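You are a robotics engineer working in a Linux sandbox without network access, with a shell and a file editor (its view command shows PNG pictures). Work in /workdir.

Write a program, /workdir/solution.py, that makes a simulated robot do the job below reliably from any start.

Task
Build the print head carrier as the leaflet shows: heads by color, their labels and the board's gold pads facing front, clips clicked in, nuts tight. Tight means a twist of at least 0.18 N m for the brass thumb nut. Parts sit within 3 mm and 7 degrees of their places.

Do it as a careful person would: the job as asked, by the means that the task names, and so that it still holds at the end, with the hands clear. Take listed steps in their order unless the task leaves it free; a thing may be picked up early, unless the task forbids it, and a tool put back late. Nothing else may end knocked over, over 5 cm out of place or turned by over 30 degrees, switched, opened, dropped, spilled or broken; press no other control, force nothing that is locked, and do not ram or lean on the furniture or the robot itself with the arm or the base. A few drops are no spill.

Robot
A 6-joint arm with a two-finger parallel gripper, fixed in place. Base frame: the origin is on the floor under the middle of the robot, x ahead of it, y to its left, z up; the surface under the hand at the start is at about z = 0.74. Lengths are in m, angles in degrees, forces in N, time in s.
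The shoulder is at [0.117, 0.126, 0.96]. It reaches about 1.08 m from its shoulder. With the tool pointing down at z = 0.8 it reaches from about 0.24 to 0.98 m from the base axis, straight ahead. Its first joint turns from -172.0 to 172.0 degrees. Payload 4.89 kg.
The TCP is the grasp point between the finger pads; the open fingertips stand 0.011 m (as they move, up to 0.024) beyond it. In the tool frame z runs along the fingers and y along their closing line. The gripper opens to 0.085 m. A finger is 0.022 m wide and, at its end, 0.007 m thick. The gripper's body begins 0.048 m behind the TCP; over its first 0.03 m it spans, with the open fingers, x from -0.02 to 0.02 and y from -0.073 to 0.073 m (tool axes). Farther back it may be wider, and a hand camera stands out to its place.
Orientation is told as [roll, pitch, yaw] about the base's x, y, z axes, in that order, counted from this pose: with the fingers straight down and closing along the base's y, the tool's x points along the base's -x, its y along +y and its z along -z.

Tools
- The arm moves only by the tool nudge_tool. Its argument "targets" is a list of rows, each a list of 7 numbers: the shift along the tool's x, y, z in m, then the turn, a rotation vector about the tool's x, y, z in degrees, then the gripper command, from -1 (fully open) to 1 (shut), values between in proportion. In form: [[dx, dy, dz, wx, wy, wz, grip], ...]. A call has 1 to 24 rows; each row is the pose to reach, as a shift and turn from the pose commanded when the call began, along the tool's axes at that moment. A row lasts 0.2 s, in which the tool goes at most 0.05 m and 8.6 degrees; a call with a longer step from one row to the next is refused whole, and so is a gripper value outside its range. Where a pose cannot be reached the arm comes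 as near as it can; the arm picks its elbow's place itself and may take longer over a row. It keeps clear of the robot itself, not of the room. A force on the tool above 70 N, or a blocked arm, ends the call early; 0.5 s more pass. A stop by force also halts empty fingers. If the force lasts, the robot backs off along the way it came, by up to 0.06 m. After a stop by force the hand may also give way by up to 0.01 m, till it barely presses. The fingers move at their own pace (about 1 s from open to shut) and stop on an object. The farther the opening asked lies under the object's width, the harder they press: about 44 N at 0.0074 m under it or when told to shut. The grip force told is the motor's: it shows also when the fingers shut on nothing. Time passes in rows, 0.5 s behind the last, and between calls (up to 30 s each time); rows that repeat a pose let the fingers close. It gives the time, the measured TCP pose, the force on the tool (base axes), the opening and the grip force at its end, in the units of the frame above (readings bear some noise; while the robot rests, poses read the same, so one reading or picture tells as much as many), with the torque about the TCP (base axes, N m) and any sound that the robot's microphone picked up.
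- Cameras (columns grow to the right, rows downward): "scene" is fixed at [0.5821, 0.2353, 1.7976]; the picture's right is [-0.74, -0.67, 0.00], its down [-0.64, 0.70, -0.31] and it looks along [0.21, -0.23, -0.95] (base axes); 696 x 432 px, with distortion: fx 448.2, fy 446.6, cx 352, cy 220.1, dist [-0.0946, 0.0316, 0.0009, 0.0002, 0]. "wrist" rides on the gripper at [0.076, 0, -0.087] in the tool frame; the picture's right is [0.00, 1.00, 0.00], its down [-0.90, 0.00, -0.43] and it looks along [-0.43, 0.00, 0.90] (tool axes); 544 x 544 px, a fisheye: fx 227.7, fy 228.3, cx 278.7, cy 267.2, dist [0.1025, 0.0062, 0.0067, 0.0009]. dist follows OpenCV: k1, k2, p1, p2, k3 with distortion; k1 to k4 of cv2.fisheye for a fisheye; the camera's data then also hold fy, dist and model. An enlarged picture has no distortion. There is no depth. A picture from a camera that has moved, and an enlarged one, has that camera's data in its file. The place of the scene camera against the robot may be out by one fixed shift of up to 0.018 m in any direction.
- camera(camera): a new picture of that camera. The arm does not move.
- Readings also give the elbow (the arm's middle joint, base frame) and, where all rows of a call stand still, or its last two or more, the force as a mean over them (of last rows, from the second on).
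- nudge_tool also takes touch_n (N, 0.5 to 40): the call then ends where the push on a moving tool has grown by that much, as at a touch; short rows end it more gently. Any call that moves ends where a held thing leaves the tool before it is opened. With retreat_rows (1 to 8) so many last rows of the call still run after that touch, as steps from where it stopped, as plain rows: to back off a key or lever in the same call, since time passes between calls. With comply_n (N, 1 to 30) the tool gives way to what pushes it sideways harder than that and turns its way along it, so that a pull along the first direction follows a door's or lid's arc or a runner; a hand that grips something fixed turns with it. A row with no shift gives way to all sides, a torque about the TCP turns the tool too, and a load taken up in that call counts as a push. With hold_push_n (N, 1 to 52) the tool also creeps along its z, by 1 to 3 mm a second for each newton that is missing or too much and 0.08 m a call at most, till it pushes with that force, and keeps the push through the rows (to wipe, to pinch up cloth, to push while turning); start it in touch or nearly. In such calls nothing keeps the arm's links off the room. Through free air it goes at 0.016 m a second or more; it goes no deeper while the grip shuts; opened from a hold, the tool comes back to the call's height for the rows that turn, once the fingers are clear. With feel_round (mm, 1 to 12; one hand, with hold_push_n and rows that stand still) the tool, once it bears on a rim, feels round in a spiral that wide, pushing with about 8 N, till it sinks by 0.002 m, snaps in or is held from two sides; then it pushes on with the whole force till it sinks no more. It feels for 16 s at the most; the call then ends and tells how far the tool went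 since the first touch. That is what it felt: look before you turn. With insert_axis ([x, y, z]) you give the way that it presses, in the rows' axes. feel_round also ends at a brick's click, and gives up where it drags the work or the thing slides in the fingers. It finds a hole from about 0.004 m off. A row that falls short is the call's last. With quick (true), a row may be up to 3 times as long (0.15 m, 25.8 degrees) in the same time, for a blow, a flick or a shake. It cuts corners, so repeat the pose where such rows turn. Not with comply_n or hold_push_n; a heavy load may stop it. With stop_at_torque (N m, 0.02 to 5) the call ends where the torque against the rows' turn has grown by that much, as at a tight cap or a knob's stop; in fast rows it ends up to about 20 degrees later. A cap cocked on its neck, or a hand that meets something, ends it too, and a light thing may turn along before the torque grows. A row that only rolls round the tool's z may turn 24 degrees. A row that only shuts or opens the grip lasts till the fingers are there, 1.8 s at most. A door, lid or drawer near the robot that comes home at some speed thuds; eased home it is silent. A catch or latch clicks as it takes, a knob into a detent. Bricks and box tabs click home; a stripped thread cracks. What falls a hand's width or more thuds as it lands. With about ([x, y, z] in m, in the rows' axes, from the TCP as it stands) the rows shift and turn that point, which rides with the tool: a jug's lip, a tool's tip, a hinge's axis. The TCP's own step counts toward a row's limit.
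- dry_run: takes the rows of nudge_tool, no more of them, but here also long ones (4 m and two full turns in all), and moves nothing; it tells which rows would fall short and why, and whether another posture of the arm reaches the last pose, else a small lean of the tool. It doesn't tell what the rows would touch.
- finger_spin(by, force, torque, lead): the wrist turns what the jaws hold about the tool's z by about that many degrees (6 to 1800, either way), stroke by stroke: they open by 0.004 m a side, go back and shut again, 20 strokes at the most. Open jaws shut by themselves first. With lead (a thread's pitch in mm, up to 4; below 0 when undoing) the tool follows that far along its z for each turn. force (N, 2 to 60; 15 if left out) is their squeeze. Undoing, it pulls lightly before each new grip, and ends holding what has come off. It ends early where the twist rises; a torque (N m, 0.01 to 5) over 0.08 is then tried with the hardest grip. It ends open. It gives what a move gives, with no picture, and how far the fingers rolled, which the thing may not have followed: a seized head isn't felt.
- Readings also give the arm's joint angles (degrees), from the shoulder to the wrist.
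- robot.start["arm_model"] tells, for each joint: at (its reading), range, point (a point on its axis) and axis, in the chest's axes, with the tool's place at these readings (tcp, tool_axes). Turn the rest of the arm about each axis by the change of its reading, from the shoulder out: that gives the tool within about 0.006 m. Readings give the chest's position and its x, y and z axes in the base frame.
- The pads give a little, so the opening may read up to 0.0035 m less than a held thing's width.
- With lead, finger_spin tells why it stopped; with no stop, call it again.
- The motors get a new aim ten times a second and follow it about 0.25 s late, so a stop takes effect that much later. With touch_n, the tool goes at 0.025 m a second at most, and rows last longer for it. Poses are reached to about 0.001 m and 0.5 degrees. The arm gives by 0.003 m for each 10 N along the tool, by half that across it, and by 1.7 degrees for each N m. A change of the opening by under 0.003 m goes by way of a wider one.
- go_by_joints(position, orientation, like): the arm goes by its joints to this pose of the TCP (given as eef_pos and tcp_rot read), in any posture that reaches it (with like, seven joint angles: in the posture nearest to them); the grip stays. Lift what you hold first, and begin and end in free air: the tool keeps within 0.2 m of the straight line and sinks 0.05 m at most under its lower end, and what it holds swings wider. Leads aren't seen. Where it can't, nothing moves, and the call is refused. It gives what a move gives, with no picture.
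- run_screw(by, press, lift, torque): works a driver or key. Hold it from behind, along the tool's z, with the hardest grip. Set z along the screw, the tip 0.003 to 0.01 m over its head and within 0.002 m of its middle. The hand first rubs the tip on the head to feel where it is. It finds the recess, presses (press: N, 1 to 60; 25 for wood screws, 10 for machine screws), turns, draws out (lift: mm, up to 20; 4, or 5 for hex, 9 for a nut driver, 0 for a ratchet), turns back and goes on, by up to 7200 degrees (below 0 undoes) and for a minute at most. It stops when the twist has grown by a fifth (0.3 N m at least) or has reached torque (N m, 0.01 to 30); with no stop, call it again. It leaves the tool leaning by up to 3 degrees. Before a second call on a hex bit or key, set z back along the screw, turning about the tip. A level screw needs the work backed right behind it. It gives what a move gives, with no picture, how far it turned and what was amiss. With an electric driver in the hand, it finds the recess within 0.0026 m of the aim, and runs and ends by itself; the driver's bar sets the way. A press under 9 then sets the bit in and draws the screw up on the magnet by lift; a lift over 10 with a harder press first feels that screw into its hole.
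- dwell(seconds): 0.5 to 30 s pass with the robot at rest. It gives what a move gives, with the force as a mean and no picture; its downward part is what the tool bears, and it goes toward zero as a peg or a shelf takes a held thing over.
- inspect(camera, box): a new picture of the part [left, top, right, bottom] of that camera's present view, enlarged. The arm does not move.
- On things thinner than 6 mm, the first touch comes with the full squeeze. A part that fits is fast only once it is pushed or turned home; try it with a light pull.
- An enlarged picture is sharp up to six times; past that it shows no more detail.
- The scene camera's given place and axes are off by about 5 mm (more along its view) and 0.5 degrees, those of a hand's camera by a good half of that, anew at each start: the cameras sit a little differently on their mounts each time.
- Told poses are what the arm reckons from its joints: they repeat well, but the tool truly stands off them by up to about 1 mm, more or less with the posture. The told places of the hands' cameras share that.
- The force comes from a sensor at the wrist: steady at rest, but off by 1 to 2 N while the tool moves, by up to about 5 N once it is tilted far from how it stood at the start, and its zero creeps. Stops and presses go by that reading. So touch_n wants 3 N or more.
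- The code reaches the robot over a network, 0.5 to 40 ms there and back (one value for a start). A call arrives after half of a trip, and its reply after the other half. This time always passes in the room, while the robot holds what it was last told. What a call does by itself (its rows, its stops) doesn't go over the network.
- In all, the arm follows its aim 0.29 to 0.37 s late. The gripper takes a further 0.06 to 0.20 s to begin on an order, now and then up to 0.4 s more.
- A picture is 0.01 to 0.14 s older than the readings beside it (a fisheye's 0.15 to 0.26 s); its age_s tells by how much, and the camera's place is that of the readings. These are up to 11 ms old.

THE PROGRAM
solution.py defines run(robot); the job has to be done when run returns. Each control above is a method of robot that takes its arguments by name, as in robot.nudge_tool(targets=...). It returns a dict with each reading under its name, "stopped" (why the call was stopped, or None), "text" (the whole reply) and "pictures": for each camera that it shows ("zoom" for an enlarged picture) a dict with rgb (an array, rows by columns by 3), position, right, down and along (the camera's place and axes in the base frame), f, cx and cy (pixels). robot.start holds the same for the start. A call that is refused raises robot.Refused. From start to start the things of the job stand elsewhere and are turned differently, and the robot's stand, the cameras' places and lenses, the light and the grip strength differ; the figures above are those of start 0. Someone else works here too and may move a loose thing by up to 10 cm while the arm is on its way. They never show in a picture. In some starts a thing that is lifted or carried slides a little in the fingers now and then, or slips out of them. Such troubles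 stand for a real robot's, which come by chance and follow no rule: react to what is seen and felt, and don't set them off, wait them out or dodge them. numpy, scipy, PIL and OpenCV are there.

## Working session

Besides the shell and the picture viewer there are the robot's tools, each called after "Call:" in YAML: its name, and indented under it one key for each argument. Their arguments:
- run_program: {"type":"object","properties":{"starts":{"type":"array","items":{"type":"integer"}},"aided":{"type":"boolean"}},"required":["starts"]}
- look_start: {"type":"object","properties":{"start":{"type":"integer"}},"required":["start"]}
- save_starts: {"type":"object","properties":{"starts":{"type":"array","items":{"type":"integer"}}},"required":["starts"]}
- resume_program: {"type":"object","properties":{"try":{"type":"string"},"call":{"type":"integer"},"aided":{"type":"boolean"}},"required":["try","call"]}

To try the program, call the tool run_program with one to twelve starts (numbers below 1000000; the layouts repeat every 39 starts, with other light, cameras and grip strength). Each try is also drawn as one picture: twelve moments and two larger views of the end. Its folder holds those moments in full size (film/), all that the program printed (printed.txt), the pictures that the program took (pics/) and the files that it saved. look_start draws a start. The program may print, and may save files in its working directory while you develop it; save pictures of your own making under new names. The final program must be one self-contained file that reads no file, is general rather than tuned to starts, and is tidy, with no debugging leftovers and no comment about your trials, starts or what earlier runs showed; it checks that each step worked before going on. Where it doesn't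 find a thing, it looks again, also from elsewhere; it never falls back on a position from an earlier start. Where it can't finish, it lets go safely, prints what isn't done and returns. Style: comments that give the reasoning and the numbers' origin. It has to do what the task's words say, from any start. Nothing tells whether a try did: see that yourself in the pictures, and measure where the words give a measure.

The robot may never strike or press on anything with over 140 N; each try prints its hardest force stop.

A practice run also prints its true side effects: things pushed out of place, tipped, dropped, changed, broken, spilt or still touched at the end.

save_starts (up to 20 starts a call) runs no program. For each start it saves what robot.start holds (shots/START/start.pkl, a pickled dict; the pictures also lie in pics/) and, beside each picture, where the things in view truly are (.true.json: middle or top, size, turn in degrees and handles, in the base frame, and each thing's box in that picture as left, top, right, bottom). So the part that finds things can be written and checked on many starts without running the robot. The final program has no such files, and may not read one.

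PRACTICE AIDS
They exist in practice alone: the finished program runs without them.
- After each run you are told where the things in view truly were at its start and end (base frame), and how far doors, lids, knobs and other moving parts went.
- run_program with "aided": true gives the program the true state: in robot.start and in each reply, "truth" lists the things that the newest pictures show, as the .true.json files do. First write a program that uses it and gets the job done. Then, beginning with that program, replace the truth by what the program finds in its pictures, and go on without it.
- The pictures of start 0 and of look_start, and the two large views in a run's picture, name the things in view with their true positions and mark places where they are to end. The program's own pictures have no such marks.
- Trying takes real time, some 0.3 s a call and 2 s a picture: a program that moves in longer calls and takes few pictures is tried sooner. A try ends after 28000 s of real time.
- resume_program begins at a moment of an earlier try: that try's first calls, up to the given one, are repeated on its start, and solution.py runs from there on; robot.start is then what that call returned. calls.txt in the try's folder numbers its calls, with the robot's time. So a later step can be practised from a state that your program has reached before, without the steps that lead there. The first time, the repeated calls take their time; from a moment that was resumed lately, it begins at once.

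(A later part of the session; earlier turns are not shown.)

```bash
cd /workdir && cat src/50_spot.py
```

```text
# ---------------------------------------------------------------------------
# Finding things on the bench
# ---------------------------------------------------------------------------

# Colours in terms of View.tints: the hue (the angle of the first two tints) and its spread, the
# range of saturation (their length), and the range of brightness. They were read off pictures
# under many lamps. Black and brass have a second row for where they mirror the lamp.
COLOURS = [
    ("red", -2, 18, 0.25, 9, -9, 9), ("orange", 42, 14, 0.33, 9, -9, 9),
    ("wood", 49, 14, 0.13, 0.9, -9, 0), ("bronze", 53, 14, 0.13, 0.9, -9, 9),
    ("brass", 76, 18, 0.15, 1.1, -9, 9), ("brass", 110, 35, 0.05, 0.45, 0.15, 9),
    ("yellow", 86, 14, 0.3, 9, -9, 9), ("felt", 102, 36, 0.04, 0.6, -9, 9),
    ("green", 149, 28, 0.2, 9, -9, 9), ("teal", 187, 12, 0.25, 9, -9, 9),
    ("cyan", 211, 16, 0.28, 9, -9, 9), ("white", 240, 28, 0.055, 0.33, -0.6, 9),
    ("purple", 286, 16, 0.28, 9, -9, 9), ("magenta", 326, 17, 0.35, 9, -9, 9),
    ("black", 0, 999, 0.001, 0.4, -9, -0.8), ("black", 250, 28, 0.07, 0.4, -9, 0)]


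def likeness(view, *colours):
    """How well each pixel has one of the colours, from 0 to 1."""
    a, b, light = cv2.split(view.tints)
    saturation, hue = cv2.cartToPolar(a, b, angleInDegrees=True)
    maps = []
    for _, middle, spread, least, most, darkest, brightest in (c for c in COLOURS if c[0] in colours):
        off = (hue - middle + 180) % 360 - 180
        # Light from the bench tints shadows tan: in the dark, such hues need more saturation.
        excess = saturation - least + (0.2 * np.minimum(light, 0) if 30 < middle < 120 else 0)
        within = np.minimum.reduce([2 * excess / least, 3 * (1 - saturation / most),
                                    2 * (light - darkest), 2 * (brightest - light)])
        maps.append(np.exp(-0.5 * (off / spread) ** 4) * np.clip(within + 0.5, 0, 1))
    return np.max(maps, axis=0)


def level(values):
    """A shift along the bench and a turn about its normal."""
    return twist([values[0], values[1], 0, 0, 0, values[2]])


class Part:
    """A part as it was seen: `spot` is its place and yaw on the bench."""

    def __init__(self, kind, rest, spot, merit=1.0):
        self.kind, self.rest, self.spot, self.merit = kind, rest, spot, merit

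    @staticmethod
    def lying(kind, frame, merit):
        """A part in any pose; its spot is then as little tilted as its rests allow."""
        ways = [(frame @ same @ inv(rest.frame), rest) for rest in kind.rests for same in kind.symmetries]
        spot, rest = max(ways, key=lambda way: way[0][2, 2])
        return Part(kind, rest, spot, merit)

    @property
    def frame(self):
        return self.spot @ self.rest.frame

    @property
    def middle(self):
        return moved(self.frame, self.kind.shape.middle)

    @property
    def raised(self):
        """Whether it lies on or against something, rather than on the bare bench."""
        return self.spot[2, 3] > TABLE + 2.5 or self.spot[2, 2] < np.cos(np.radians(4))

    @property
    def solid(self):
        return self.rest.shape.at(self.frame)

    def outline(self, view, colour, yaws, reach):
        """Moves, by up to `reach` mm and one of the yaws, to where it covers most of its colour."""
        scale, pixel = view.scale(self.middle), view.project(self.middle)
        shrink = min(1.0, 45 / (scale * norm(self.rest.shape.size)))  # a coarse match will do
        half, slack = int(scale * norm(self.rest.shape.size) * 0.75), int(scale * reach)
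        corner = np.round(pixel) - half
        grid = np.float32([[shrink, 0, shrink * (slack - corner[0])],
                           [0, shrink, shrink * (slack - corner[1])]])
        window = cv2.warpAffine(cv2.GaussianBlur(colour, (0, 0), 0.4 / shrink) - 0.35, grid,
                                (int(2 * shrink * (half + slack)) + 1,) * 2)
        best = (-np.inf,)
        for yaw in yaws:
            mask = view.cover(self.rest.shape, self.spot @ turn(Z, yaw) @ self.rest.frame, corner,
                              (2 * half, 2 * half))
            mask = cv2.resize(np.float32(mask), None, None, shrink, shrink, cv2.INTER_AREA)
            _, score, _, at = cv2.minMaxLoc(cv2.matchTemplate(window, mask, cv2.TM_CCORR))
            best = max(best, (score, yaw, at))
        found = view.on_plane(pixel + np.array(best[2]) / shrink - slack, self.middle[2])
        self.spot = shift(found - self.middle) @ self.spot @ turn(Z, best[1])

    def settled(self, view, colour):
        """The part fitted to the edges, and rated by them and by the colour inside and around."""
        inverse, grain = inv(view.camera), max(1.0, 2 / view.scale(self.middle))
        shape, spot = self.rest.shape, self.spot
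        values, support = fit(shape, [view], lambda v, _: inverse @ spot @ level(v) @ self.rest.frame,
                              [3, 3, 10], grain * np.array([2.5, 2, 1.5, 1, 0.7, 0.5]), [view.hand])
        part = Part(self.kind, self.rest, spot @ level(values))
        inside, width = view.cover(shape, part.frame), 2 * int(3 * view.scale(self.middle)) + 1
        around = cv2.dilate(inside, np.ones((width, width), np.uint8)) - inside
        shown = view.inside(view.project(moved(part.frame, shape.points)), 0).mean()
        contrast = max(0.0, cv2.mean(colour, inside)[0] - cv2.mean(colour, around)[0])
        part.merit = shown * support * contrast ** 0.5 * (0.9 if self.rest.tipped else 1)
        return part

    def fitted(self, view, colour):
        """As settled(), with a second start in case shadow or glare has misled the colour."""
        part, length = self.settled(view, colour), max(self.rest.shape.size)
        # A small part's outline says little of its yaw.
        unsure = length < 40 and part.merit < 0.75 and (self.kind is not NUT or self.rest.tipped == 1)
        yaws = range(0, self.rest.period, 15) if unsure else (0,)
        slides = [view.slide(part.rest.shape, part.spot @ turn(Z, yaw) @ part.rest.frame, 4 + length / 10)
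                  for yaw in yaws]
        (aside, _), yaw = max(zip(slides, yaws), key=lambda slide: slide[0][1])
        if norm(aside) < 1 and not yaw:
            return part
        other = Part(self.kind, self.rest, shift(aside) @ part.spot @ turn(Z, yaw))
        return max(part, other.settled(view, colour), key=lambda p: p.merit)

    def marked(self, view):
        """Up to 0.6 if the marks that face the camera show, down to -0.4 if not; 0 if none face it."""
        if not self.kind.marks:
            return 0.0
        ends = view.project(moved(self.frame, self.kind.marks.seen_from(moved(inv(self.frame), view.eye))[0]))
        ends = ends[view.inside(ends).all(1)]
        return view.edges(ends, 1.5)[2].mean() - 0.4 if len(ends) else 0.0

    def oriented(self, view, rests):
        """The likeliest of the ways to fill this part's outline, and its lead over the next."""
        kind, options = self.kind, []
        colour, extent = likeness(view, *self.rest.colours), abs(self.rest.frame[:3, :3] @ kind.shape.size)
        body = corners(kind.hold).mean(0)  # whichever way up, it is on the same line of sight
        pixel = view.project(moved(self.frame, body))
        for rest, yaw in itertools.product(rests, (0, 90, 180, 270)):
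            spot = self.spot @ turn(Z, yaw)
            place = moved(spot @ rest.frame, body)
            part = Part(kind, rest, shift(view.on_plane(pixel, place[2]) - place) @ spot)
            if (abs(abs((turn(Z, yaw) @ rest.frame)[:3, :3] @ kind.shape.size) - extent).max() < 2.5
                    and not any(kind.alike(part.frame, other.frame) for other in options)):
                options.append(part.settled(view, colour))
        scores = [part.merit + part.marked(view) - 0.05 * part.rest.tipped for part in options]
        dbg("oriented", [(p.rest.tipped, p.merit, p.marked(view)) for p in options])  #DBG
        return options[np.argmax(scores)], max(scores) - max(sorted(scores)[:-1], default=-1)


def spot_parts(view, kind, rests, allowed):
    """The places in a view, among the allowed pixels, that may hold a part of this kind."""
    found, colours = [], {rest.colours: likeness(view, *rest.colours) for rest in rests}
    blur = np.median(kind.shape.size) / 4.5 * view.table_scale  # so that smaller specks don't stand out
    heat = cv2.GaussianBlur(colours[rests[0].colours] * allowed, (0, 0), blur)
    for _ in range(5):
        _, warmth, _, pixel = cv2.minMaxLoc(heat)
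        if warmth < 0.25:
            break
        tries = []
        for rest in rests:
            colour, length = colours[rest.colours], max(rest.shape.size)
            height, step = moved(rest.frame, rest.shape.middle)[2], 400 / max(length, 40)
            part = Part(kind, rest, on_table(*view.on_plane(np.array(pixel), TABLE + height)[:2], 0))
            part.outline(view, colour * allowed, np.arange(0, rest.period, 2 * step), length / 2)
            part.outline(view, colour * allowed, np.arange(-1.5, 1.6, 0.5) * step, 5)
            tries.append(part.fitted(view, colour))
            if tries[-1].merit > 0.85:
                break
        found.append(max(tries, key=lambda p: p.merit))
        heat *= cv2.dilate(view.cover(found[-1].rest.shape, found[-1].frame), np.ones((9, 9), np.uint8)) == 0
        cv2.circle(heat, pixel, int(2 * blur), 0, -1)
    return found


def plain(view):
    """How free of edges each pixel is, from 0 to 1; most of a picture shows only grain."""
    slope = norm(np.dstack(np.gradient(cv2.GaussianBlur(view.tone.mean(2), (0, 0), 1.2))))
    return cv2.erode(np.clip(2 - slope / (2.5 * np.median(slope)), 0, 1), np.ones((3, 3)))


def covering_poses(kind, views, colours, near, taken, random):
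    """Poses near a point that cover most of a colour in all views, climbed to from random ones.

    taken(points) tells which points lie inside of something else.
    """
    shape, (points, areas) = kind.shape, kind.shape.skin
    turns, places = Rotation.random(300, random), random.normal(near, 3, (300, 3))
    for step in np.geomspace(1, 0.05, 60):
        new = Rotation.from_rotvec(random.normal(0, 0.35 * step, places.shape)) * turns
        places = np.r_[places, places + new.apply(random.normal(0, step * (3 + shape.size / 7), places.shape))]
        turns = Rotation.concatenate([turns, new])
        axes = turns.as_matrix().transpose(0, 2, 1)
        spots, faces = points @ axes + places[:, None], areas @ axes
        sunk = (taken(spots) * norm(areas)).sum(1)
        scores = sum((np.maximum((faces * unit(view.eye - places)[:, None]).sum(2), 0)
                      * (view.sample(colour, spots) - 0.35)).sum(1) - sunk / 2
                     for view, colour in zip(views, colours)).reshape(2, -1)
        order = np.argsort(-scores.max(0))[:max(30, int(0.95 * scores.shape[1]))]
        order += scores.argmax(0)[order] * scores.shape[1]  # of each pair, the better one goes on
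        turns, places = turns[order], places[order]
    poses = []
    for frame in map(pose, turns.as_matrix(), places):
        if not any(kind.alike(frame, other) for other in poses):
            poses.append(frame)
    return poses


def spot_fallen(views, kind, around, known, hints):
    """A part that lies any way, also on other things, from views of its place from all round.

    Unless one of the hints (doubtful sightings) bears out, the views vote for where its colour
    is, and poses there are fitted to the edges.
    """
    shape, random = kind.shape, np.random.default_rng(0)
    # The carrier's deck is as dark as the black parts, but it is full of edges.
    colours = [likeness(view, kind.colour) * view.open * (plain(view) if kind.colour == "black" else 1)
               for view in views]
    blockers = [Solid.join([view.hand, known.seen_in(view.camera)]) for view in views]

    def blurred(mm):
        return [cv2.GaussianBlur(c, (0, 0), mm * view.table_scale) for view, c in zip(views, colours)]

    def settled(guess):
        values, support = fit(shape, views,
                              lambda v, k: inv(views[k].camera) @ guess @ twist(v) @ shift(-shape.middle),
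                              [3] * 3 + [10] * 3, [3, 2.5, 2, 1.5, 1, 0.7, 0.5], blockers)
        frame = guess @ twist(values) @ shift(-shape.middle)
        solid, points = shape.at(frame), moved(frame, shape.points)
        shown = np.sort([view.inside(view.project(points)).mean() for view in views])[-3:].mean()
        possible = min(solid.gap(known), solid.lowest() - TABLE) > -3
        # Of two poses that look alike, the more upright one is likelier.
        return possible * shown * (support + 0.03 * frame[2, 2]), guess @ twist(values)

    def best_of(guesses):  # jolted and fitted anew some times, in case it has settled on wrong edges
        best = max(map(settled, guesses), key=itemgetter(0))
        for jolt in random.normal(0, [*shape.size / 12, 8, 4, 4], (20, 6)):
            best = max(best, settled(best[1] @ twist(jolt)), key=itemgetter(0))
        return best

    def taken(points):
        return map_coordinates(filled, np.moveaxis(points - grid[0], -1, 0) / 4, order=0, mode="nearest")

    cells = np.mgrid[-150:151:4, -150:151:4, -2:120:4]
    grid = cells.reshape(3, -1).T + [*around[:2], TABLE]
    filled = np.float32(known.holds(grid) | (grid[:, 2] < TABLE)).reshape(cells.shape[1:])
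    votes = [view.sample(colour, grid) for view, colour in zip(views, blurred(np.median(shape.size) / 4.5))]
    votes = np.sort(votes, axis=0)[1:].mean(0) * ~known.holds(grid, 2)  # it may be hidden in one view
    found = [best_of(part.frame @ shift(shape.middle) for part in hints) if hints else (0.0, np.eye(4))]
    while len(found) < 4 and votes.max() > 0.25 and found[-1][0] < 0.7:
        peak = grid[votes.argmax()]
        votes *= norm(grid - peak) > max(shape.size) / 2 + 10
        found.append(best_of(covering_poses(kind, views, blurred(0.7), peak, taken, random)[:8]))
        dbg("fallen", peak, found[-1][0], found[-1][1][:3, 3], found[-1][1][2, 2])  #DBG
    merit, frame = max(found, key=itemgetter(0))
    flips = [np.eye(4)] + [turn(axis, 180) for axis in (X, Y, Z) if kind is BOARD]  # told apart by its pads
    return max((Part.lying(kind, frame @ flip @ shift(-shape.middle), merit) for flip in flips),
               key=lambda part: sum(part.marked(view) for view in views))


def spot_held(view, mount, load, standing):
    """How a part sits in the fingers: its pose in the tool frame, and the support for it.

    One picture says little about depth. While the part still stands on the bench its height is
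    known, so the picture gives its place along the pads. A later change is a slide downward.
    """
    camera, down = inv(mount), -view.tool[2, :3]
    pads = shift(0, 0, fingertip(view.opening) - 6) @ turn(Y, np.degrees(np.arctan2(down[0], down[2])))
    blockers = [Solid.of(hand_boxes(view.opening)[:2 if load.thin else 11], camera)]

    def place(v, _):
        return camera @ pads @ twist(v) @ inv(pads) @ load.held

    # Each trial: how far it may go along the pads, downward and in pitch; its start; its doubt.
    if standing:
        trials = [((2, 0.3, 0.3), x, 0, abs(x) / 200) for x in (0, -2, 2, -4, 4)]
    else:
        trials = ([((0.25, 0.25, 0.2), 0, 0, 0)]
                  + [((0.25, 4, 1.5), 0, z, 0.04 + z / 300) for z in (0, 3, 6, 9, 13)]
                  + [((3, 3, 1.5), x, z, 0.12 if max(load.shape.size) > 60 else 0.3)
                     for x in (0, -3, 3) for z in (0, 4)])
    results = []
    for (along, downward, pitch), x, z, doubt in trials:
        values, support = fit(load.shape, [view], place, [along, 0.35, downward, 0.3, pitch, 0.4],
                              [2, 1.5, 1, 0.7, 0.5], blockers, start=np.array([x, 0, z, 0, 0, 0]))
        results.append((support - doubt - max(0, abs(values[0]) - 2 * along) / 5, support, values))
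    _, support, values = max(results, key=lambda result: result[0])
    dbg("in hand", "A" if standing else "B", values, support)  #DBG
    return mount @ place(values, 0), support


def spot_carrier(view):
    """The carrier's pose, from a cyan and a magenta patch side by side and then from its edges."""
    patches = []
    for colour in ("cyan", "magenta"):
        _, _, stats, middles = cv2.connectedComponentsWithStats(np.uint8(likeness(view, colour) > 0.4))
        patches.append(view.on_plane(middles[1:][stats[1:, 4] > 12], TABLE + PATCH_Z))
    best, least = None, 0.6
    for cyan, magenta in itertools.product(*patches):
        x, y, _ = magenta - cyan
        if abs(np.hypot(x, y) - 24) > 5:
            continue
        for off in (0, -4, 4):  # two patches give the yaw to some degrees only
            guess = (on_table(*(cyan + magenta)[:2] / 2, np.degrees(np.arctan2(y, x)) + off)
                     @ shift(0, -PATCH_Y, 0))
            values, support = fit(ROUGH_CARRIER, [view],
                                  lambda v, _: inv(view.camera) @ guess @ level(v) @ shift(0, 0, v[3]),
                                  [5, 5, 4, 3], [8, 6, 4, 3, 2, 1.5], inner=1)
            if support > least:
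                best, least = guess @ level(values), support
    return best


def calibrate(views, carrier):
    """The carrier's pose and the camera's error on its mount, from views at different yaws.

    As the hand turns, the mount's error turns with it while the carrier stays; that tells the
    two apart. Each view may also be off by the arm's own error, some tenths of a mm.
    """
    def place(v, k):
        return inv(views[k].told @ twist(v[3:9])) @ shift(v[9 + 3 * k:12 + 3 * k]) @ carrier @ level(v)

    spread, blockers = [9, 9, 3] + [4] * 3 + [0.25] * 3 + [0.3] * 3 * len(views), [v.hand for v in views]
    values = np.r_[np.zeros(9), np.ravel([v.slide(ROUGH_CARRIER, carrier, 14)[0] for v in views])]
    for _ in range(3):  # a view that settled on wrong edges starts anew from what the others say
        values, _ = fit(ROUGH_CARRIER, views, place, spread, [3, 3, 2, 1.5, 1], blockers, 1, values)
        values[9:] = 0
    values, support = fit(CARRIER, views, place, spread, [1, 0.7, 0.6, 0.5], blockers, 1, values)
    dbg("calibrate", values[:9], support, values[9:].reshape(-1, 3).T)  #DBG
    return carrier @ level(values), twist(values[3:9]), support


def spot_leaflet(views, carrier):
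    """The middle and yaw of the leaflet's foot: the longest straight border of white behind the carrier."""
    points = []
    for view in views:
        white = np.argwhere(likeness(view, "white")[::3, ::3] > 0.5)[:, ::-1] * 3.0
        points.append(moved(inv(carrier), view.on_plane(white, TABLE)))
    points = np.concatenate(points)
    points = points[(points[:, 1] > 88) & (points[:, 1] < 420) & (abs(points[:, 0]) < 500)]
    best, least = None, 200
    for yaw in range(-40, 41):
        x, y, _ = moved(turn(Z, -yaw), points).T
        before = np.cumsum(np.histogram(y, np.arange(0, 450, 2))[0])
        jump = before[16:] - 2 * before[8:-8] + before[:-16]
        if jump.max() > least:
            least, foot = jump.max(), 2 * jump.argmax() + 18
            along = np.sort(x[(y > foot) & (y < foot + 60)])
            counts = np.searchsorted(along, along + LEAFLET_WIDTH) - np.arange(len(along))
            along = along[counts.argmax():][:counts.max()]
            best = carrier @ turn(Z, yaw) @ shift((along[0] + along[-1]) / 2, foot, 0)
    return best
```

```bash
cd /workdir && cat src/60_bench.py
```

```text
# ---------------------------------------------------------------------------
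# What stands on the bench, and where that leaves room for the hand
# ---------------------------------------------------------------------------

TRAVEL = TABLE + 118  # the lowest point of hand and part on the way: over the finished carrier
SURE = 0.65  # a true sighting mostly has more merit than this, a false one hardly ever


class Bench:
    """The carrier with what is fitted so far, the loose parts, and the fixed things around."""

    def __init__(self, carrier):
        self.carrier, self.fitted, self.parts = carrier, [], []
        self.fixtures = [(CARRIER, carrier)]
        self.upset = False  # once something has fallen, parts may lie any way up

    def rests(self, kind):
        if kind is BOARD and not any(shape is STAND for shape, _ in self.fixtures):
            return [IN_STAND]
        return kind.rests if self.upset else kind.rests[:1]

    def wanted(self, kind):
        return sum(seat.kind is kind and seat not in self.fitted for seat in SEATS)

    def lacks(self, kind, merit=0.0):
        """Whether a part of this kind is yet to be seen, or to be seen that well."""
        return sum(part.kind is kind and part.merit > merit for part in self.parts) < self.wanted(kind)

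    def doubtful(self, kind):
        return [part for part in self.parts if part.kind is kind and part.merit <= SURE]

    def standing(self):
        """Shapes and poses of all that isn't loose."""
        return self.fixtures + [(seat.kind.shape, self.carrier @ seat.frame) for seat in self.fitted]

    def obstacles(self, *but):
        return Solid.join([shape.at(frame) for shape, frame in self.standing()]
                          + [part.solid for part in self.parts if part not in but]
                          + [Solid.of([WALL], self.carrier)])

    def open_pixels(self, view):
        """The pixels of a view in which a loose part can show."""
        pixels = np.dstack(np.meshgrid(*(np.arange(n) for n in view.rgb.shape[1::-1])))
        x, y, _ = moved(inv(self.carrier), view.on_plane(pixels, TABLE)).transpose(2, 0, 1)
        taken = sum(view.cover(shape, frame) for shape, frame in self.standing())
        return view.open & (taken == 0) & (x > BENCH[0]) & (x < BENCH[1]) & (y > BENCH[2]) & (y < BENCH[3])

    def update(self, views):
        """Takes in what the views show of the loose parts; gives the parts seen in them.

        Sightings are taken best first, as long as they don't overlap. What was seen earlier
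        counts for less than a good new sighting, and less still if it should have shown now.
        """
        fresh, kinds = [], dict.fromkeys(seat.kind for seat in SEATS if seat not in self.fitted)
        for view in views:
            allowed = self.open_pixels(view)
            # Kinds of a vague colour come last, when what is plainly something else is ruled out.
            for kind in sorted(kinds, key=lambda k: (k is FELT) + (k.colour in ("felt", "black", "bronze"))):
                for part in spot_parts(view, kind, self.rests(kind), allowed):
                    if part.merit > (0.15 if self.upset else 0.35):  # one that leans fits badly
                        fresh.append(part)
                    if part.merit > 0.75:
                        allowed = allowed & (view.cover(part.rest.shape, part.frame) == 0)
        for part in self.parts:
            shown = any(v.inside(v.project(moved(part.frame, part.rest.shape.points))).all() for v in views)
            part.merit = min(part.merit, 0.5 if shown else 0.68)
        sightings, self.parts = sorted(fresh + self.parts, key=lambda p: -p.merit), []
        for part in sightings:
            if self.lacks(part.kind) and part.solid.gap(self.obstacles()) > -3:
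                self.parts.append(part)
        return [part for part in self.parts if part in fresh]


class Grasp:
    """The tool's pose in a part's frame as it takes it and as it then holds it."""

    def __init__(self, taking, holding, width, cost, span=None):
        self.taking, self.holding, self.width, self.cost = taking, holding, width, cost
        self.span = span or width  # the opening that just clears the part as it lies


class Load:
    """A part in the fingers, with its pose in the tool frame and the way up it was taken."""

    def __init__(self, kind, rest, held, width):
        self.kind, self.shape, self.rest, self.held, self.width = kind, kind.shape, rest, held, width

    @property
    def points(self):
        return moved(self.held, self.shape.points)

    @property
    def thin(self):
        """Whether it is the board, held by its faces."""
        return self.width < 5

    @property
    def hanging(self):
        return max(30, self.points[:, 2].max())


def grasps(kind, rest, tips, leans, tilts=(0,), offsets=(0,), ends=True):
    """Ways to take a resting part with the lowest corner of the pads `tips` over its underside.

    A lean turns the tool about the closing line, so the pads still lie flat on the part; it
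    gains reach. A tilt leans it across that line, and the part rocks over as the pads close.
    """
    square = pose(rest.frame[:3, :3].round())
    floor = kind.shape.at(square).lowest()
    round_part = kind is NUT and rest.tipped != 1
    pad = np.array(list(itertools.product(range(-10, 11, 2), [0], range(-1, -37, -2))))  # 4 mm2 each
    for yaw in kind.turns if round_part else (0, 180, 90, 270):
        box = moved(square if round_part else turn(Z, -yaw) @ square, corners(rest.hold))
        middle, (length, width, _), top = box.mean(0), np.ptp(box, axis=0), box[:, 2].max()
        height = (floor + tips + min(top, floor + tips + 30)) / 2
        outer = (length / 2 - 14, 14 - length / 2) if ends and length > 50 else ()
        for lean, along in itertools.product(leans, (*offsets, *outer)) if width < 60 else ():
            sine, cosine = abs(np.sin(np.radians(lean))), np.cos(np.radians(lean))
            grip = shift(middle[0] + along, middle[1], height)
            for tilt in tilts:
                # The pads are 22 mm wide; a tilt lowers one of them, as they stand 12 mm open.
                depth = (height - floor - tips - 11 * sine - abs(np.radians(tilt)) * (width / 2 + 9)) / cosine
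                tip = turn(Y, -lean) @ DOWN @ shift(0, 0, depth)
                area = 4 * (abs(moved(grip @ tip, pad) - middle) <= np.ptp(box, axis=0) / 2).all(1).sum()
                if area >= 40:
                    frame, tool = inv(square) @ turn(Z, yaw) @ grip, tip @ shift(0, 0, -fingertip(width))
                    cost = (abs(lean) / 5 + abs(tilt) + 400 / area + 5 * (along in outer)
                            + 3 * (yaw % 180 != 0 and not round_part))
                    yield Grasp(frame @ turn(X, tilt) @ tool, frame @ tool, width, cost)


# A board that has fallen flat is taken by its long edges and laid on the bays, with its top edge
# 17 mm out over their front wall; its middle is then still 6 mm behind the wall's face.
ON_BAYS = shift(0, -30.3, BAY_RIM + 2) @ turn(X, 90)


# The cover and the latch bar are too long to be taken by their ends. Toppled, they are held high
# up, rolled about their length past the tipping point, and let go to fall the rest of the way.
# The angles from upright to let go at: from the side (the latch tips at 50), and from upside
# down (the cover tips at 146).
ROLLED = {1: 43, 2: 138}


def upending_grasps(part):
    """Ways to take a flat board by the faces of its overhanging top, from 25 degrees above level.

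    As the pads close, they tip it up about its foot. It may be pushed away by some mm before the
    upper pad meets it, so the fingers go 5 mm deeper than they are then taken to hold it.
    """
    span = 2 + 2 * BOARD.shape.size[2] * np.sin(np.radians(25))
    for grasp in grasps(BOARD, BOARD.rests[0], 35, (0, 10, -10, 20, -20), ends=False):
        taking = turn(X, -25 * np.sign(part.frame[2, 1])) @ shift(0, 0, -5) @ grasp.holding
        yield Grasp(taking, grasp.holding, grasp.width, grasp.cost, span)


class Planner:
    """Finds poses and ways that the arm reaches and that keep it clear of everything."""

    def __init__(self, arm, bench):
        self.arm, self.bench = arm, bench

    def room(self, tool, opening, obstacles, load=None):
        """The least gap between the arm's end and the obstacles; below 0 also if out of reach."""
        if self.arm.spare(tool) < 3:
            return -100.0
        solids = [Solid.of(hand_boxes(opening), tool), self.arm.links(tool)]
        if load:
            solids.append(load.shape.at(tool @ load.held))
        solid = Solid.join(solids)
        return min(solid.gap(obstacles, 12), 3 * (solid.lowest() - TABLE))

    def within_reach(self, tool):
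        """The pose, drawn towards the shoulder and turned off the roll's stop as far as need be."""
        inward = unit((self.arm.base - tool[:3, 3]) * [1, 1, 0])
        for _ in range(60):
            roll = self.arm.roll(tool)
            if abs(roll) > self.arm.roll_limit - 0.5:
                tool = tool @ turn(Z, -np.sign(roll))
            elif self.arm.span(tool) > self.arm.upper + self.arm.fore - 6:
                tool = shift(4 * inward) @ tool
            else:
                break
        return tool

    def way_up(self, tool, hanging, straight=16.0):
        """From a grasp up to where the hand travels, with a part `hanging` so far below the TCP."""
        up = Z - tool[2, 1] * tool[:3, 1]  # at first along the pads, in case they are tilted
        first = shift(straight * up / max(up[2], 0.1)) @ tool
        rise = max(TRAVEL + hanging - first[2, 3], 10)
        return [first, self.within_reach(shift(rise * (Z - tool[:3, 2] * [0.7, 0.7, 0])) @ first)]

    def way_room(self, stations, opening, obstacles, load=None, step=25.0):
        poses = [p for a, b in zip(stations, stations[1:]) for p in self.arm.between(a, b, step, 20)]
        least = np.inf
        for tool in poses:
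            least = min(least, self.room(tool, opening, obstacles, load))
            if least < 0:
                break
        return least

    def grasp_room(self, tool, width, obstacles):
        """The room at a grasp and on the way to it, and the opening to come with."""
        best = (self.room(tool, width, obstacles), width + 6)
        if best[0] > 0:
            way = [tool, tool] + self.way_up(tool, 30)
            best = max((min(best[0], self.way_room(way, width + extra, obstacles), extra / 2 - 1),
                        width + extra) for extra in (7, 14))
        return best

    def detour(self, start, goal, load):
        """A station by which a load goes round things rather than over them, lest it fall on one."""
        obstacles, radius = self.bench.obstacles(), max(load.shape.size[:2]) / 2 + 12
        a, b = (moved(tool @ load.held, load.shape.middle) for tool in (start, goal))
        best = (np.inf,)
        for x, y in itertools.product(range(-200, 201, 40), repeat=2):
            via = (a + b) / 2 + [x, y, 0]
            cost = sum(norm(via - end) * (1 + 8 * obstacles.beneath(np.linspace(end, via, 20), radius).mean())
                       for end in (a, b))
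            best = min(best, (cost, x, y))
        way = self.arm.between(start, goal, norm(goal[:3, 3] - start[:3, 3]) / 39.5 + 1e-6, 360)
        return self.within_reach(shift(*best[1:], 0) @ way[len(way) // 2])

    def route(self, start, goal, opening, load=None):
        """Stations from start to goal: straight if that is clear, else nearer to the robot and higher."""
        obstacles, best = self.bench.obstacles(), (-np.inf, [goal])
        inward = [unit((self.bench.carrier[:3, 3] - [250, 0, 0] - p[:3, 3]) * [1, 1, 0]) for p in (start, goal)]
        ways = [[self.detour(start, goal, load)], []] if load else [[]]
        ways += [[self.within_reach(shift(back * way + up * Z) @ p) for p, way in zip((start, goal), inward)]
                 for back, up in ((0, 40), (60, 30), (120, 60), (200, 80))]
        for way in ways:
            room = self.way_room([start, *way, goal], opening, obstacles, load, 40)
            if room > best[0] + 1:
                best = (room, [*way, goal])
            if room > 8:
                break
        return best[1]

    def look_pose(self, part, now, tried=()):
        """A pose from which the camera sees two sides of the part, aslant and unhidden."""
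        obstacles, others = self.bench.obstacles(), self.bench.obstacles(part)
        points, options = moved(part.frame, part.rest.shape.points), []
        for yaw, lean in itertools.product(range(0, 360, 15), (0, 10, 20, 30)):
            axes = tool_pose((0, 0, 0), yaw, lean)
            sight = (axes @ MOUNT)[:3, :3] @ unit(np.array([0, -0.07, 1]))  # just above the fingers
            eye = part.middle - sight * (TRAVEL + 105 - part.middle[2]) / -sight[2]
            tool = shift(eye - (axes @ MOUNT)[:3, 3]) @ axes
            if self.arm.spare(tool) < 6:
                continue
            facing = abs(sight @ part.spot[:3, :2])
            cost = (-100 * min(*facing, 0.25) + lean / 6 + abs(self.arm.roll(tool) - self.arm.roll(now)) / 40
                    + sum(max(0, 20 - apart(tool, other)[1] / 4) for other in tried))
            options.append((cost, len(options), tool, eye))
        best = None
        for cost, _, tool, eye in sorted(options)[:40]:
            cost += 60 * others.hides(eye, points).mean()
            if (best is None or cost < best[0]) and self.room(tool, FULL_OPENING, obstacles) > 8:
                best = (cost, tool)
        return best[1] if best else now

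    def backdrop(self, tool, load):
        """A pose near this one in which the camera sees the held part against the bare bench."""
        obstacles, best = self.bench.obstacles(), None
        eye = moved(tool, MOUNT[:3, 3])
        grown = corners(np.c_[load.shape.low - 4, load.shape.high + 4].ravel())
        rays = moved(tool @ load.held, (grown[:, None] + grown[None]).reshape(-1, 3) / 2) - eye
        behind = eye + rays * (TABLE - eye[2]) / rays[:, 2:]
        for x, y in itertools.product(range(-160, 161, 40), range(-280, 1, 40)):
            way = self.bench.carrier[:3, :2] @ [x, y]
            cost = (norm(way) + 1500 * obstacles.hides(eye + way, behind + way).mean()
                    + 150 * obstacles.beneath(eye + rays + way, 8).mean())
            if ((best is None or cost < best[0])
                    and self.room(shift(way) @ tool, load.width, obstacles, load) > 8):
                best = (cost, shift(way) @ tool)
        return best[1] if best else tool

    def direct(self, part, seat, *ignored):
        """The best grasp that serves both on the bench and at the seat: (grasp, opening, goal)."""
        kind, obstacles, best = part.kind, self.bench.obstacles(part, *ignored), None
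        if part.rest.tipped:
            options = upending_grasps(part) if kind is BOARD else ()
        elif kind is BOARD:  # it can't well be set down and taken anew, so any grasp has to do
            options = grasps(kind, part.rest, kind.tips[0], (0, 10, -10, 20, -20, 30, -30), range(-24, 25, 3))
        else:
            options = grasps(kind, part.rest, kind.tips[0], (0,) if kind is NUT else (0, 8, -8, 15, -15))
        for grasp in sorted(options, key=lambda g: g.cost):
            if best and grasp.cost > best[0]:
                break
            room, opening = self.grasp_room(part.frame @ grasp.taking, grasp.span, obstacles)
            for yaw in kind.turns if room > 1.5 else ():
                goal = self.bench.carrier @ seat.frame @ turn(Z, yaw)
                tool = goal @ grasp.holding
                # The fingers that spin a nut have to stay clear of the cover's grip.
                if kind is NUT and abs(tool[:3, 1] @ self.bench.carrier[:3, 1]) < 0.95:
                    continue
                there = self.way_room([tool, tool] + self.way_up(tool, 60, seat.entry + 8), grasp.width + 6,
                                      obstacles)
                cost = grasp.cost + 2 * max(0, 5 - room) + max(0, 3 - there) + abs(self.arm.roll(tool)) / 90
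                if there > 0.5 and (best is None or cost < best[0]):
                    best = (cost, grasp, opening, goal)
        return best and best[1:]

    def free_frames(self, rest, near, obstacles):
        """Poses to rest in, well within reach, off the bench's edge and with room all round, nearest first."""
        radius, spots = max(rest.shape.size) / 2 + 30, []
        for x, y in itertools.product(range(-400, 301, 35), range(BENCH[2] + 150, 41, 35)):
            place = moved(self.bench.carrier, [x, y, 0])
            if 430 < norm((place - self.arm.base)[:2]) < 830:
                room = Solid.of([centred(2 * radius, 2 * radius, 0, 60)], shift(place)).gap(obstacles, 40)
                if room > 0:
                    spots.append((norm(place - near) - 6 * room, *place[:2]))
        return [on_table(x, y, heading(self.bench.carrier) + yaw) @ rest.frame
                for _, x, y in sorted(spots)[:24:3] for yaw in (0, 90, -90, 180)]

    def place_for(self, frames, holding, width, obstacles):
        """The first of the poses at which the hand has room to set a part down."""
        return next((f for f in frames if self.grasp_room(f @ holding, width, obstacles)[0] > 1.2), None)

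    def takings(self, part, rest, obstacles, tips=None):
        """Grasps that take a part and can set it down to rest in this way: (cost, grasp, opening).

        A toppled part is righted on the way by a quarter turn about the closing line: the tool
        takes it leaning one way and sets it down leaning the other.
        """
        kind = part.kind
        if rest is part.rest:
            ways = (range(-50, 51, 10), (0,) if kind is BOARD else (0, 8, -8, 14, -14, 20, -20),
                    (0, 5, -5, 10, -10) if part.raised else (0,))
        else:
            ways = (35, -35, 45, -45, 55, -55, 63, -63), (0,), range(-9, 10, 3)
        lowest = 0.5 if kind is BOARD else 3 if part.rest.tipped == 1 or part.raised else kind.tips[1]
        extras = (0, 4, 8, 13, 25, 40) if part.raised else (60, 70) if part.rest is ON_END else (0, 5)
        options = [grasp for extra in extras
                   for grasp in grasps(kind, part.rest, (tips or lowest) + extra, *ways)]
        for grasp in sorted(options, key=lambda g: g.cost):
            tool, setting = part.frame @ grasp.taking, rest.frame @ grasp.holding
            hand = Solid.of(hand_boxes(grasp.width + 2), setting)
            level = rest is part.rest or abs(setting[2, 1]) < 0.01
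            if level and hand.lowest() > lowest / 2 and hand.gap(kind.shape.at(rest.frame)) > 0:
                room, opening = self.grasp_room(tool, grasp.width, obstacles)
                if room > 1.2:
                    cost = grasp.cost + 2 * max(0, 5 - room) + abs(self.arm.roll(tool)) / 90 + 20 * tool[2, 2]
                    yield cost, grasp, opening

    def stages(self, part, obstacles):
        """Where a part may go next, best first: (how it then rests, the poses for that, the tips' height)."""
        kind = part.kind

        def free(rest):
            return self.free_frames(rest, part.middle, obstacles)

        def handy(rest):  # a part that still lies is of use only where it can be righted
            return [frame for frame in free(rest) if not rest.tipped or any(
                next(self.takings(Part(kind, rest, frame @ inv(rest.frame)), better, obstacles), None)
                for better in kind.righter(rest))]

        if kind is BOARD:
            on_bays = self.bench.carrier @ ON_BAYS @ turn(Z, 0 if part.frame[2, 1] > 0 else 180)
            if part.rest.tipped:
                yield part.rest, free(part.rest) if part.raised else [on_bays], None
        elif kind in (COVER, LATCH) and part.rest in kind.rests[1:]:
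            frames = free(kind.tipped_by(turn(X, ROLLED[part.rest.tipped])))
            yield part.rest, [shift(0, 0, z) @ frame for z in (0, 4) for frame in frames], 14
            yield part.rest, free(part.rest), None
        else:
            for rest in ([] if part.raised else kind.righter(part.rest)) + [part.rest]:
                if next(self.takings(part, rest, obstacles), None):
                    yield rest, handy(rest), None

    def restage(self, part, *ignored):
        """How to move a part to a better place: (grasp, opening, its new pose, how it then rests)."""
        obstacles = self.bench.obstacles(part, *ignored)
        for rest, frames, tips in self.stages(part, obstacles):
            takings = itertools.islice(self.takings(part, rest, obstacles, tips), 13)
            for _, grasp, opening in sorted(takings, key=itemgetter(0)):
                frame = self.place_for(frames, grasp.holding, grasp.width, obstacles)
                if frame is not None:
                    return grasp, opening, frame, rest
        return None

    def blocker(self, part, seat):
        """The neighbour to move out of the way of a part that can't be taken."""
        def helps(*others):
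            return self.direct(part, seat, *others) or self.restage(part, *others)

        near = sorted((p for p in self.bench.parts if p is not part), key=lambda p: norm(p.middle - part.middle))
        movable = [p for p in near[:5] if self.restage(p)]
        return next((p for p in movable if helps(p)), movable[0]) if movable and helps(*movable) else None

    def dragging(self, part):
        """Where the shut fingertips press on a part, and where they end once they have drawn it out."""
        obstacles, options = self.bench.obstacles(part), []
        plumb = part.middle + np.outer(range(70), Z)
        top = plumb[part.solid.holds(plumb, 0.5)][-1]
        spots = self.free_frames(part.rest, part.middle, obstacles)
        for angle in range(0, 360, 15) if spots else ():
            way = turn(Z, angle)[:3, 0]
            free = next((far for far in range(5, 45, 5)
                         if part.rest.shape.at(shift(far * way + 2 * Z) @ part.frame).gap(obstacles) < -1), 45)
            options.append((free + 15 * way @ unit(spots[0][:3, 3] - part.middle), angle, free * way))
        for (_, _, way), lean, yaw in itertools.product(sorted(options, reverse=True), (0, 20, 40), range(0, 360, 30)):
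            tool = tool_pose(top, yaw, lean) @ shift(0, 0, -fingertip(0))
            if self.way_room([shift(way) @ tool] * 2 + [tool] + self.way_up(tool, 30), 0, obstacles, step=8) > 1.5:
                return tool, way
        return None
```

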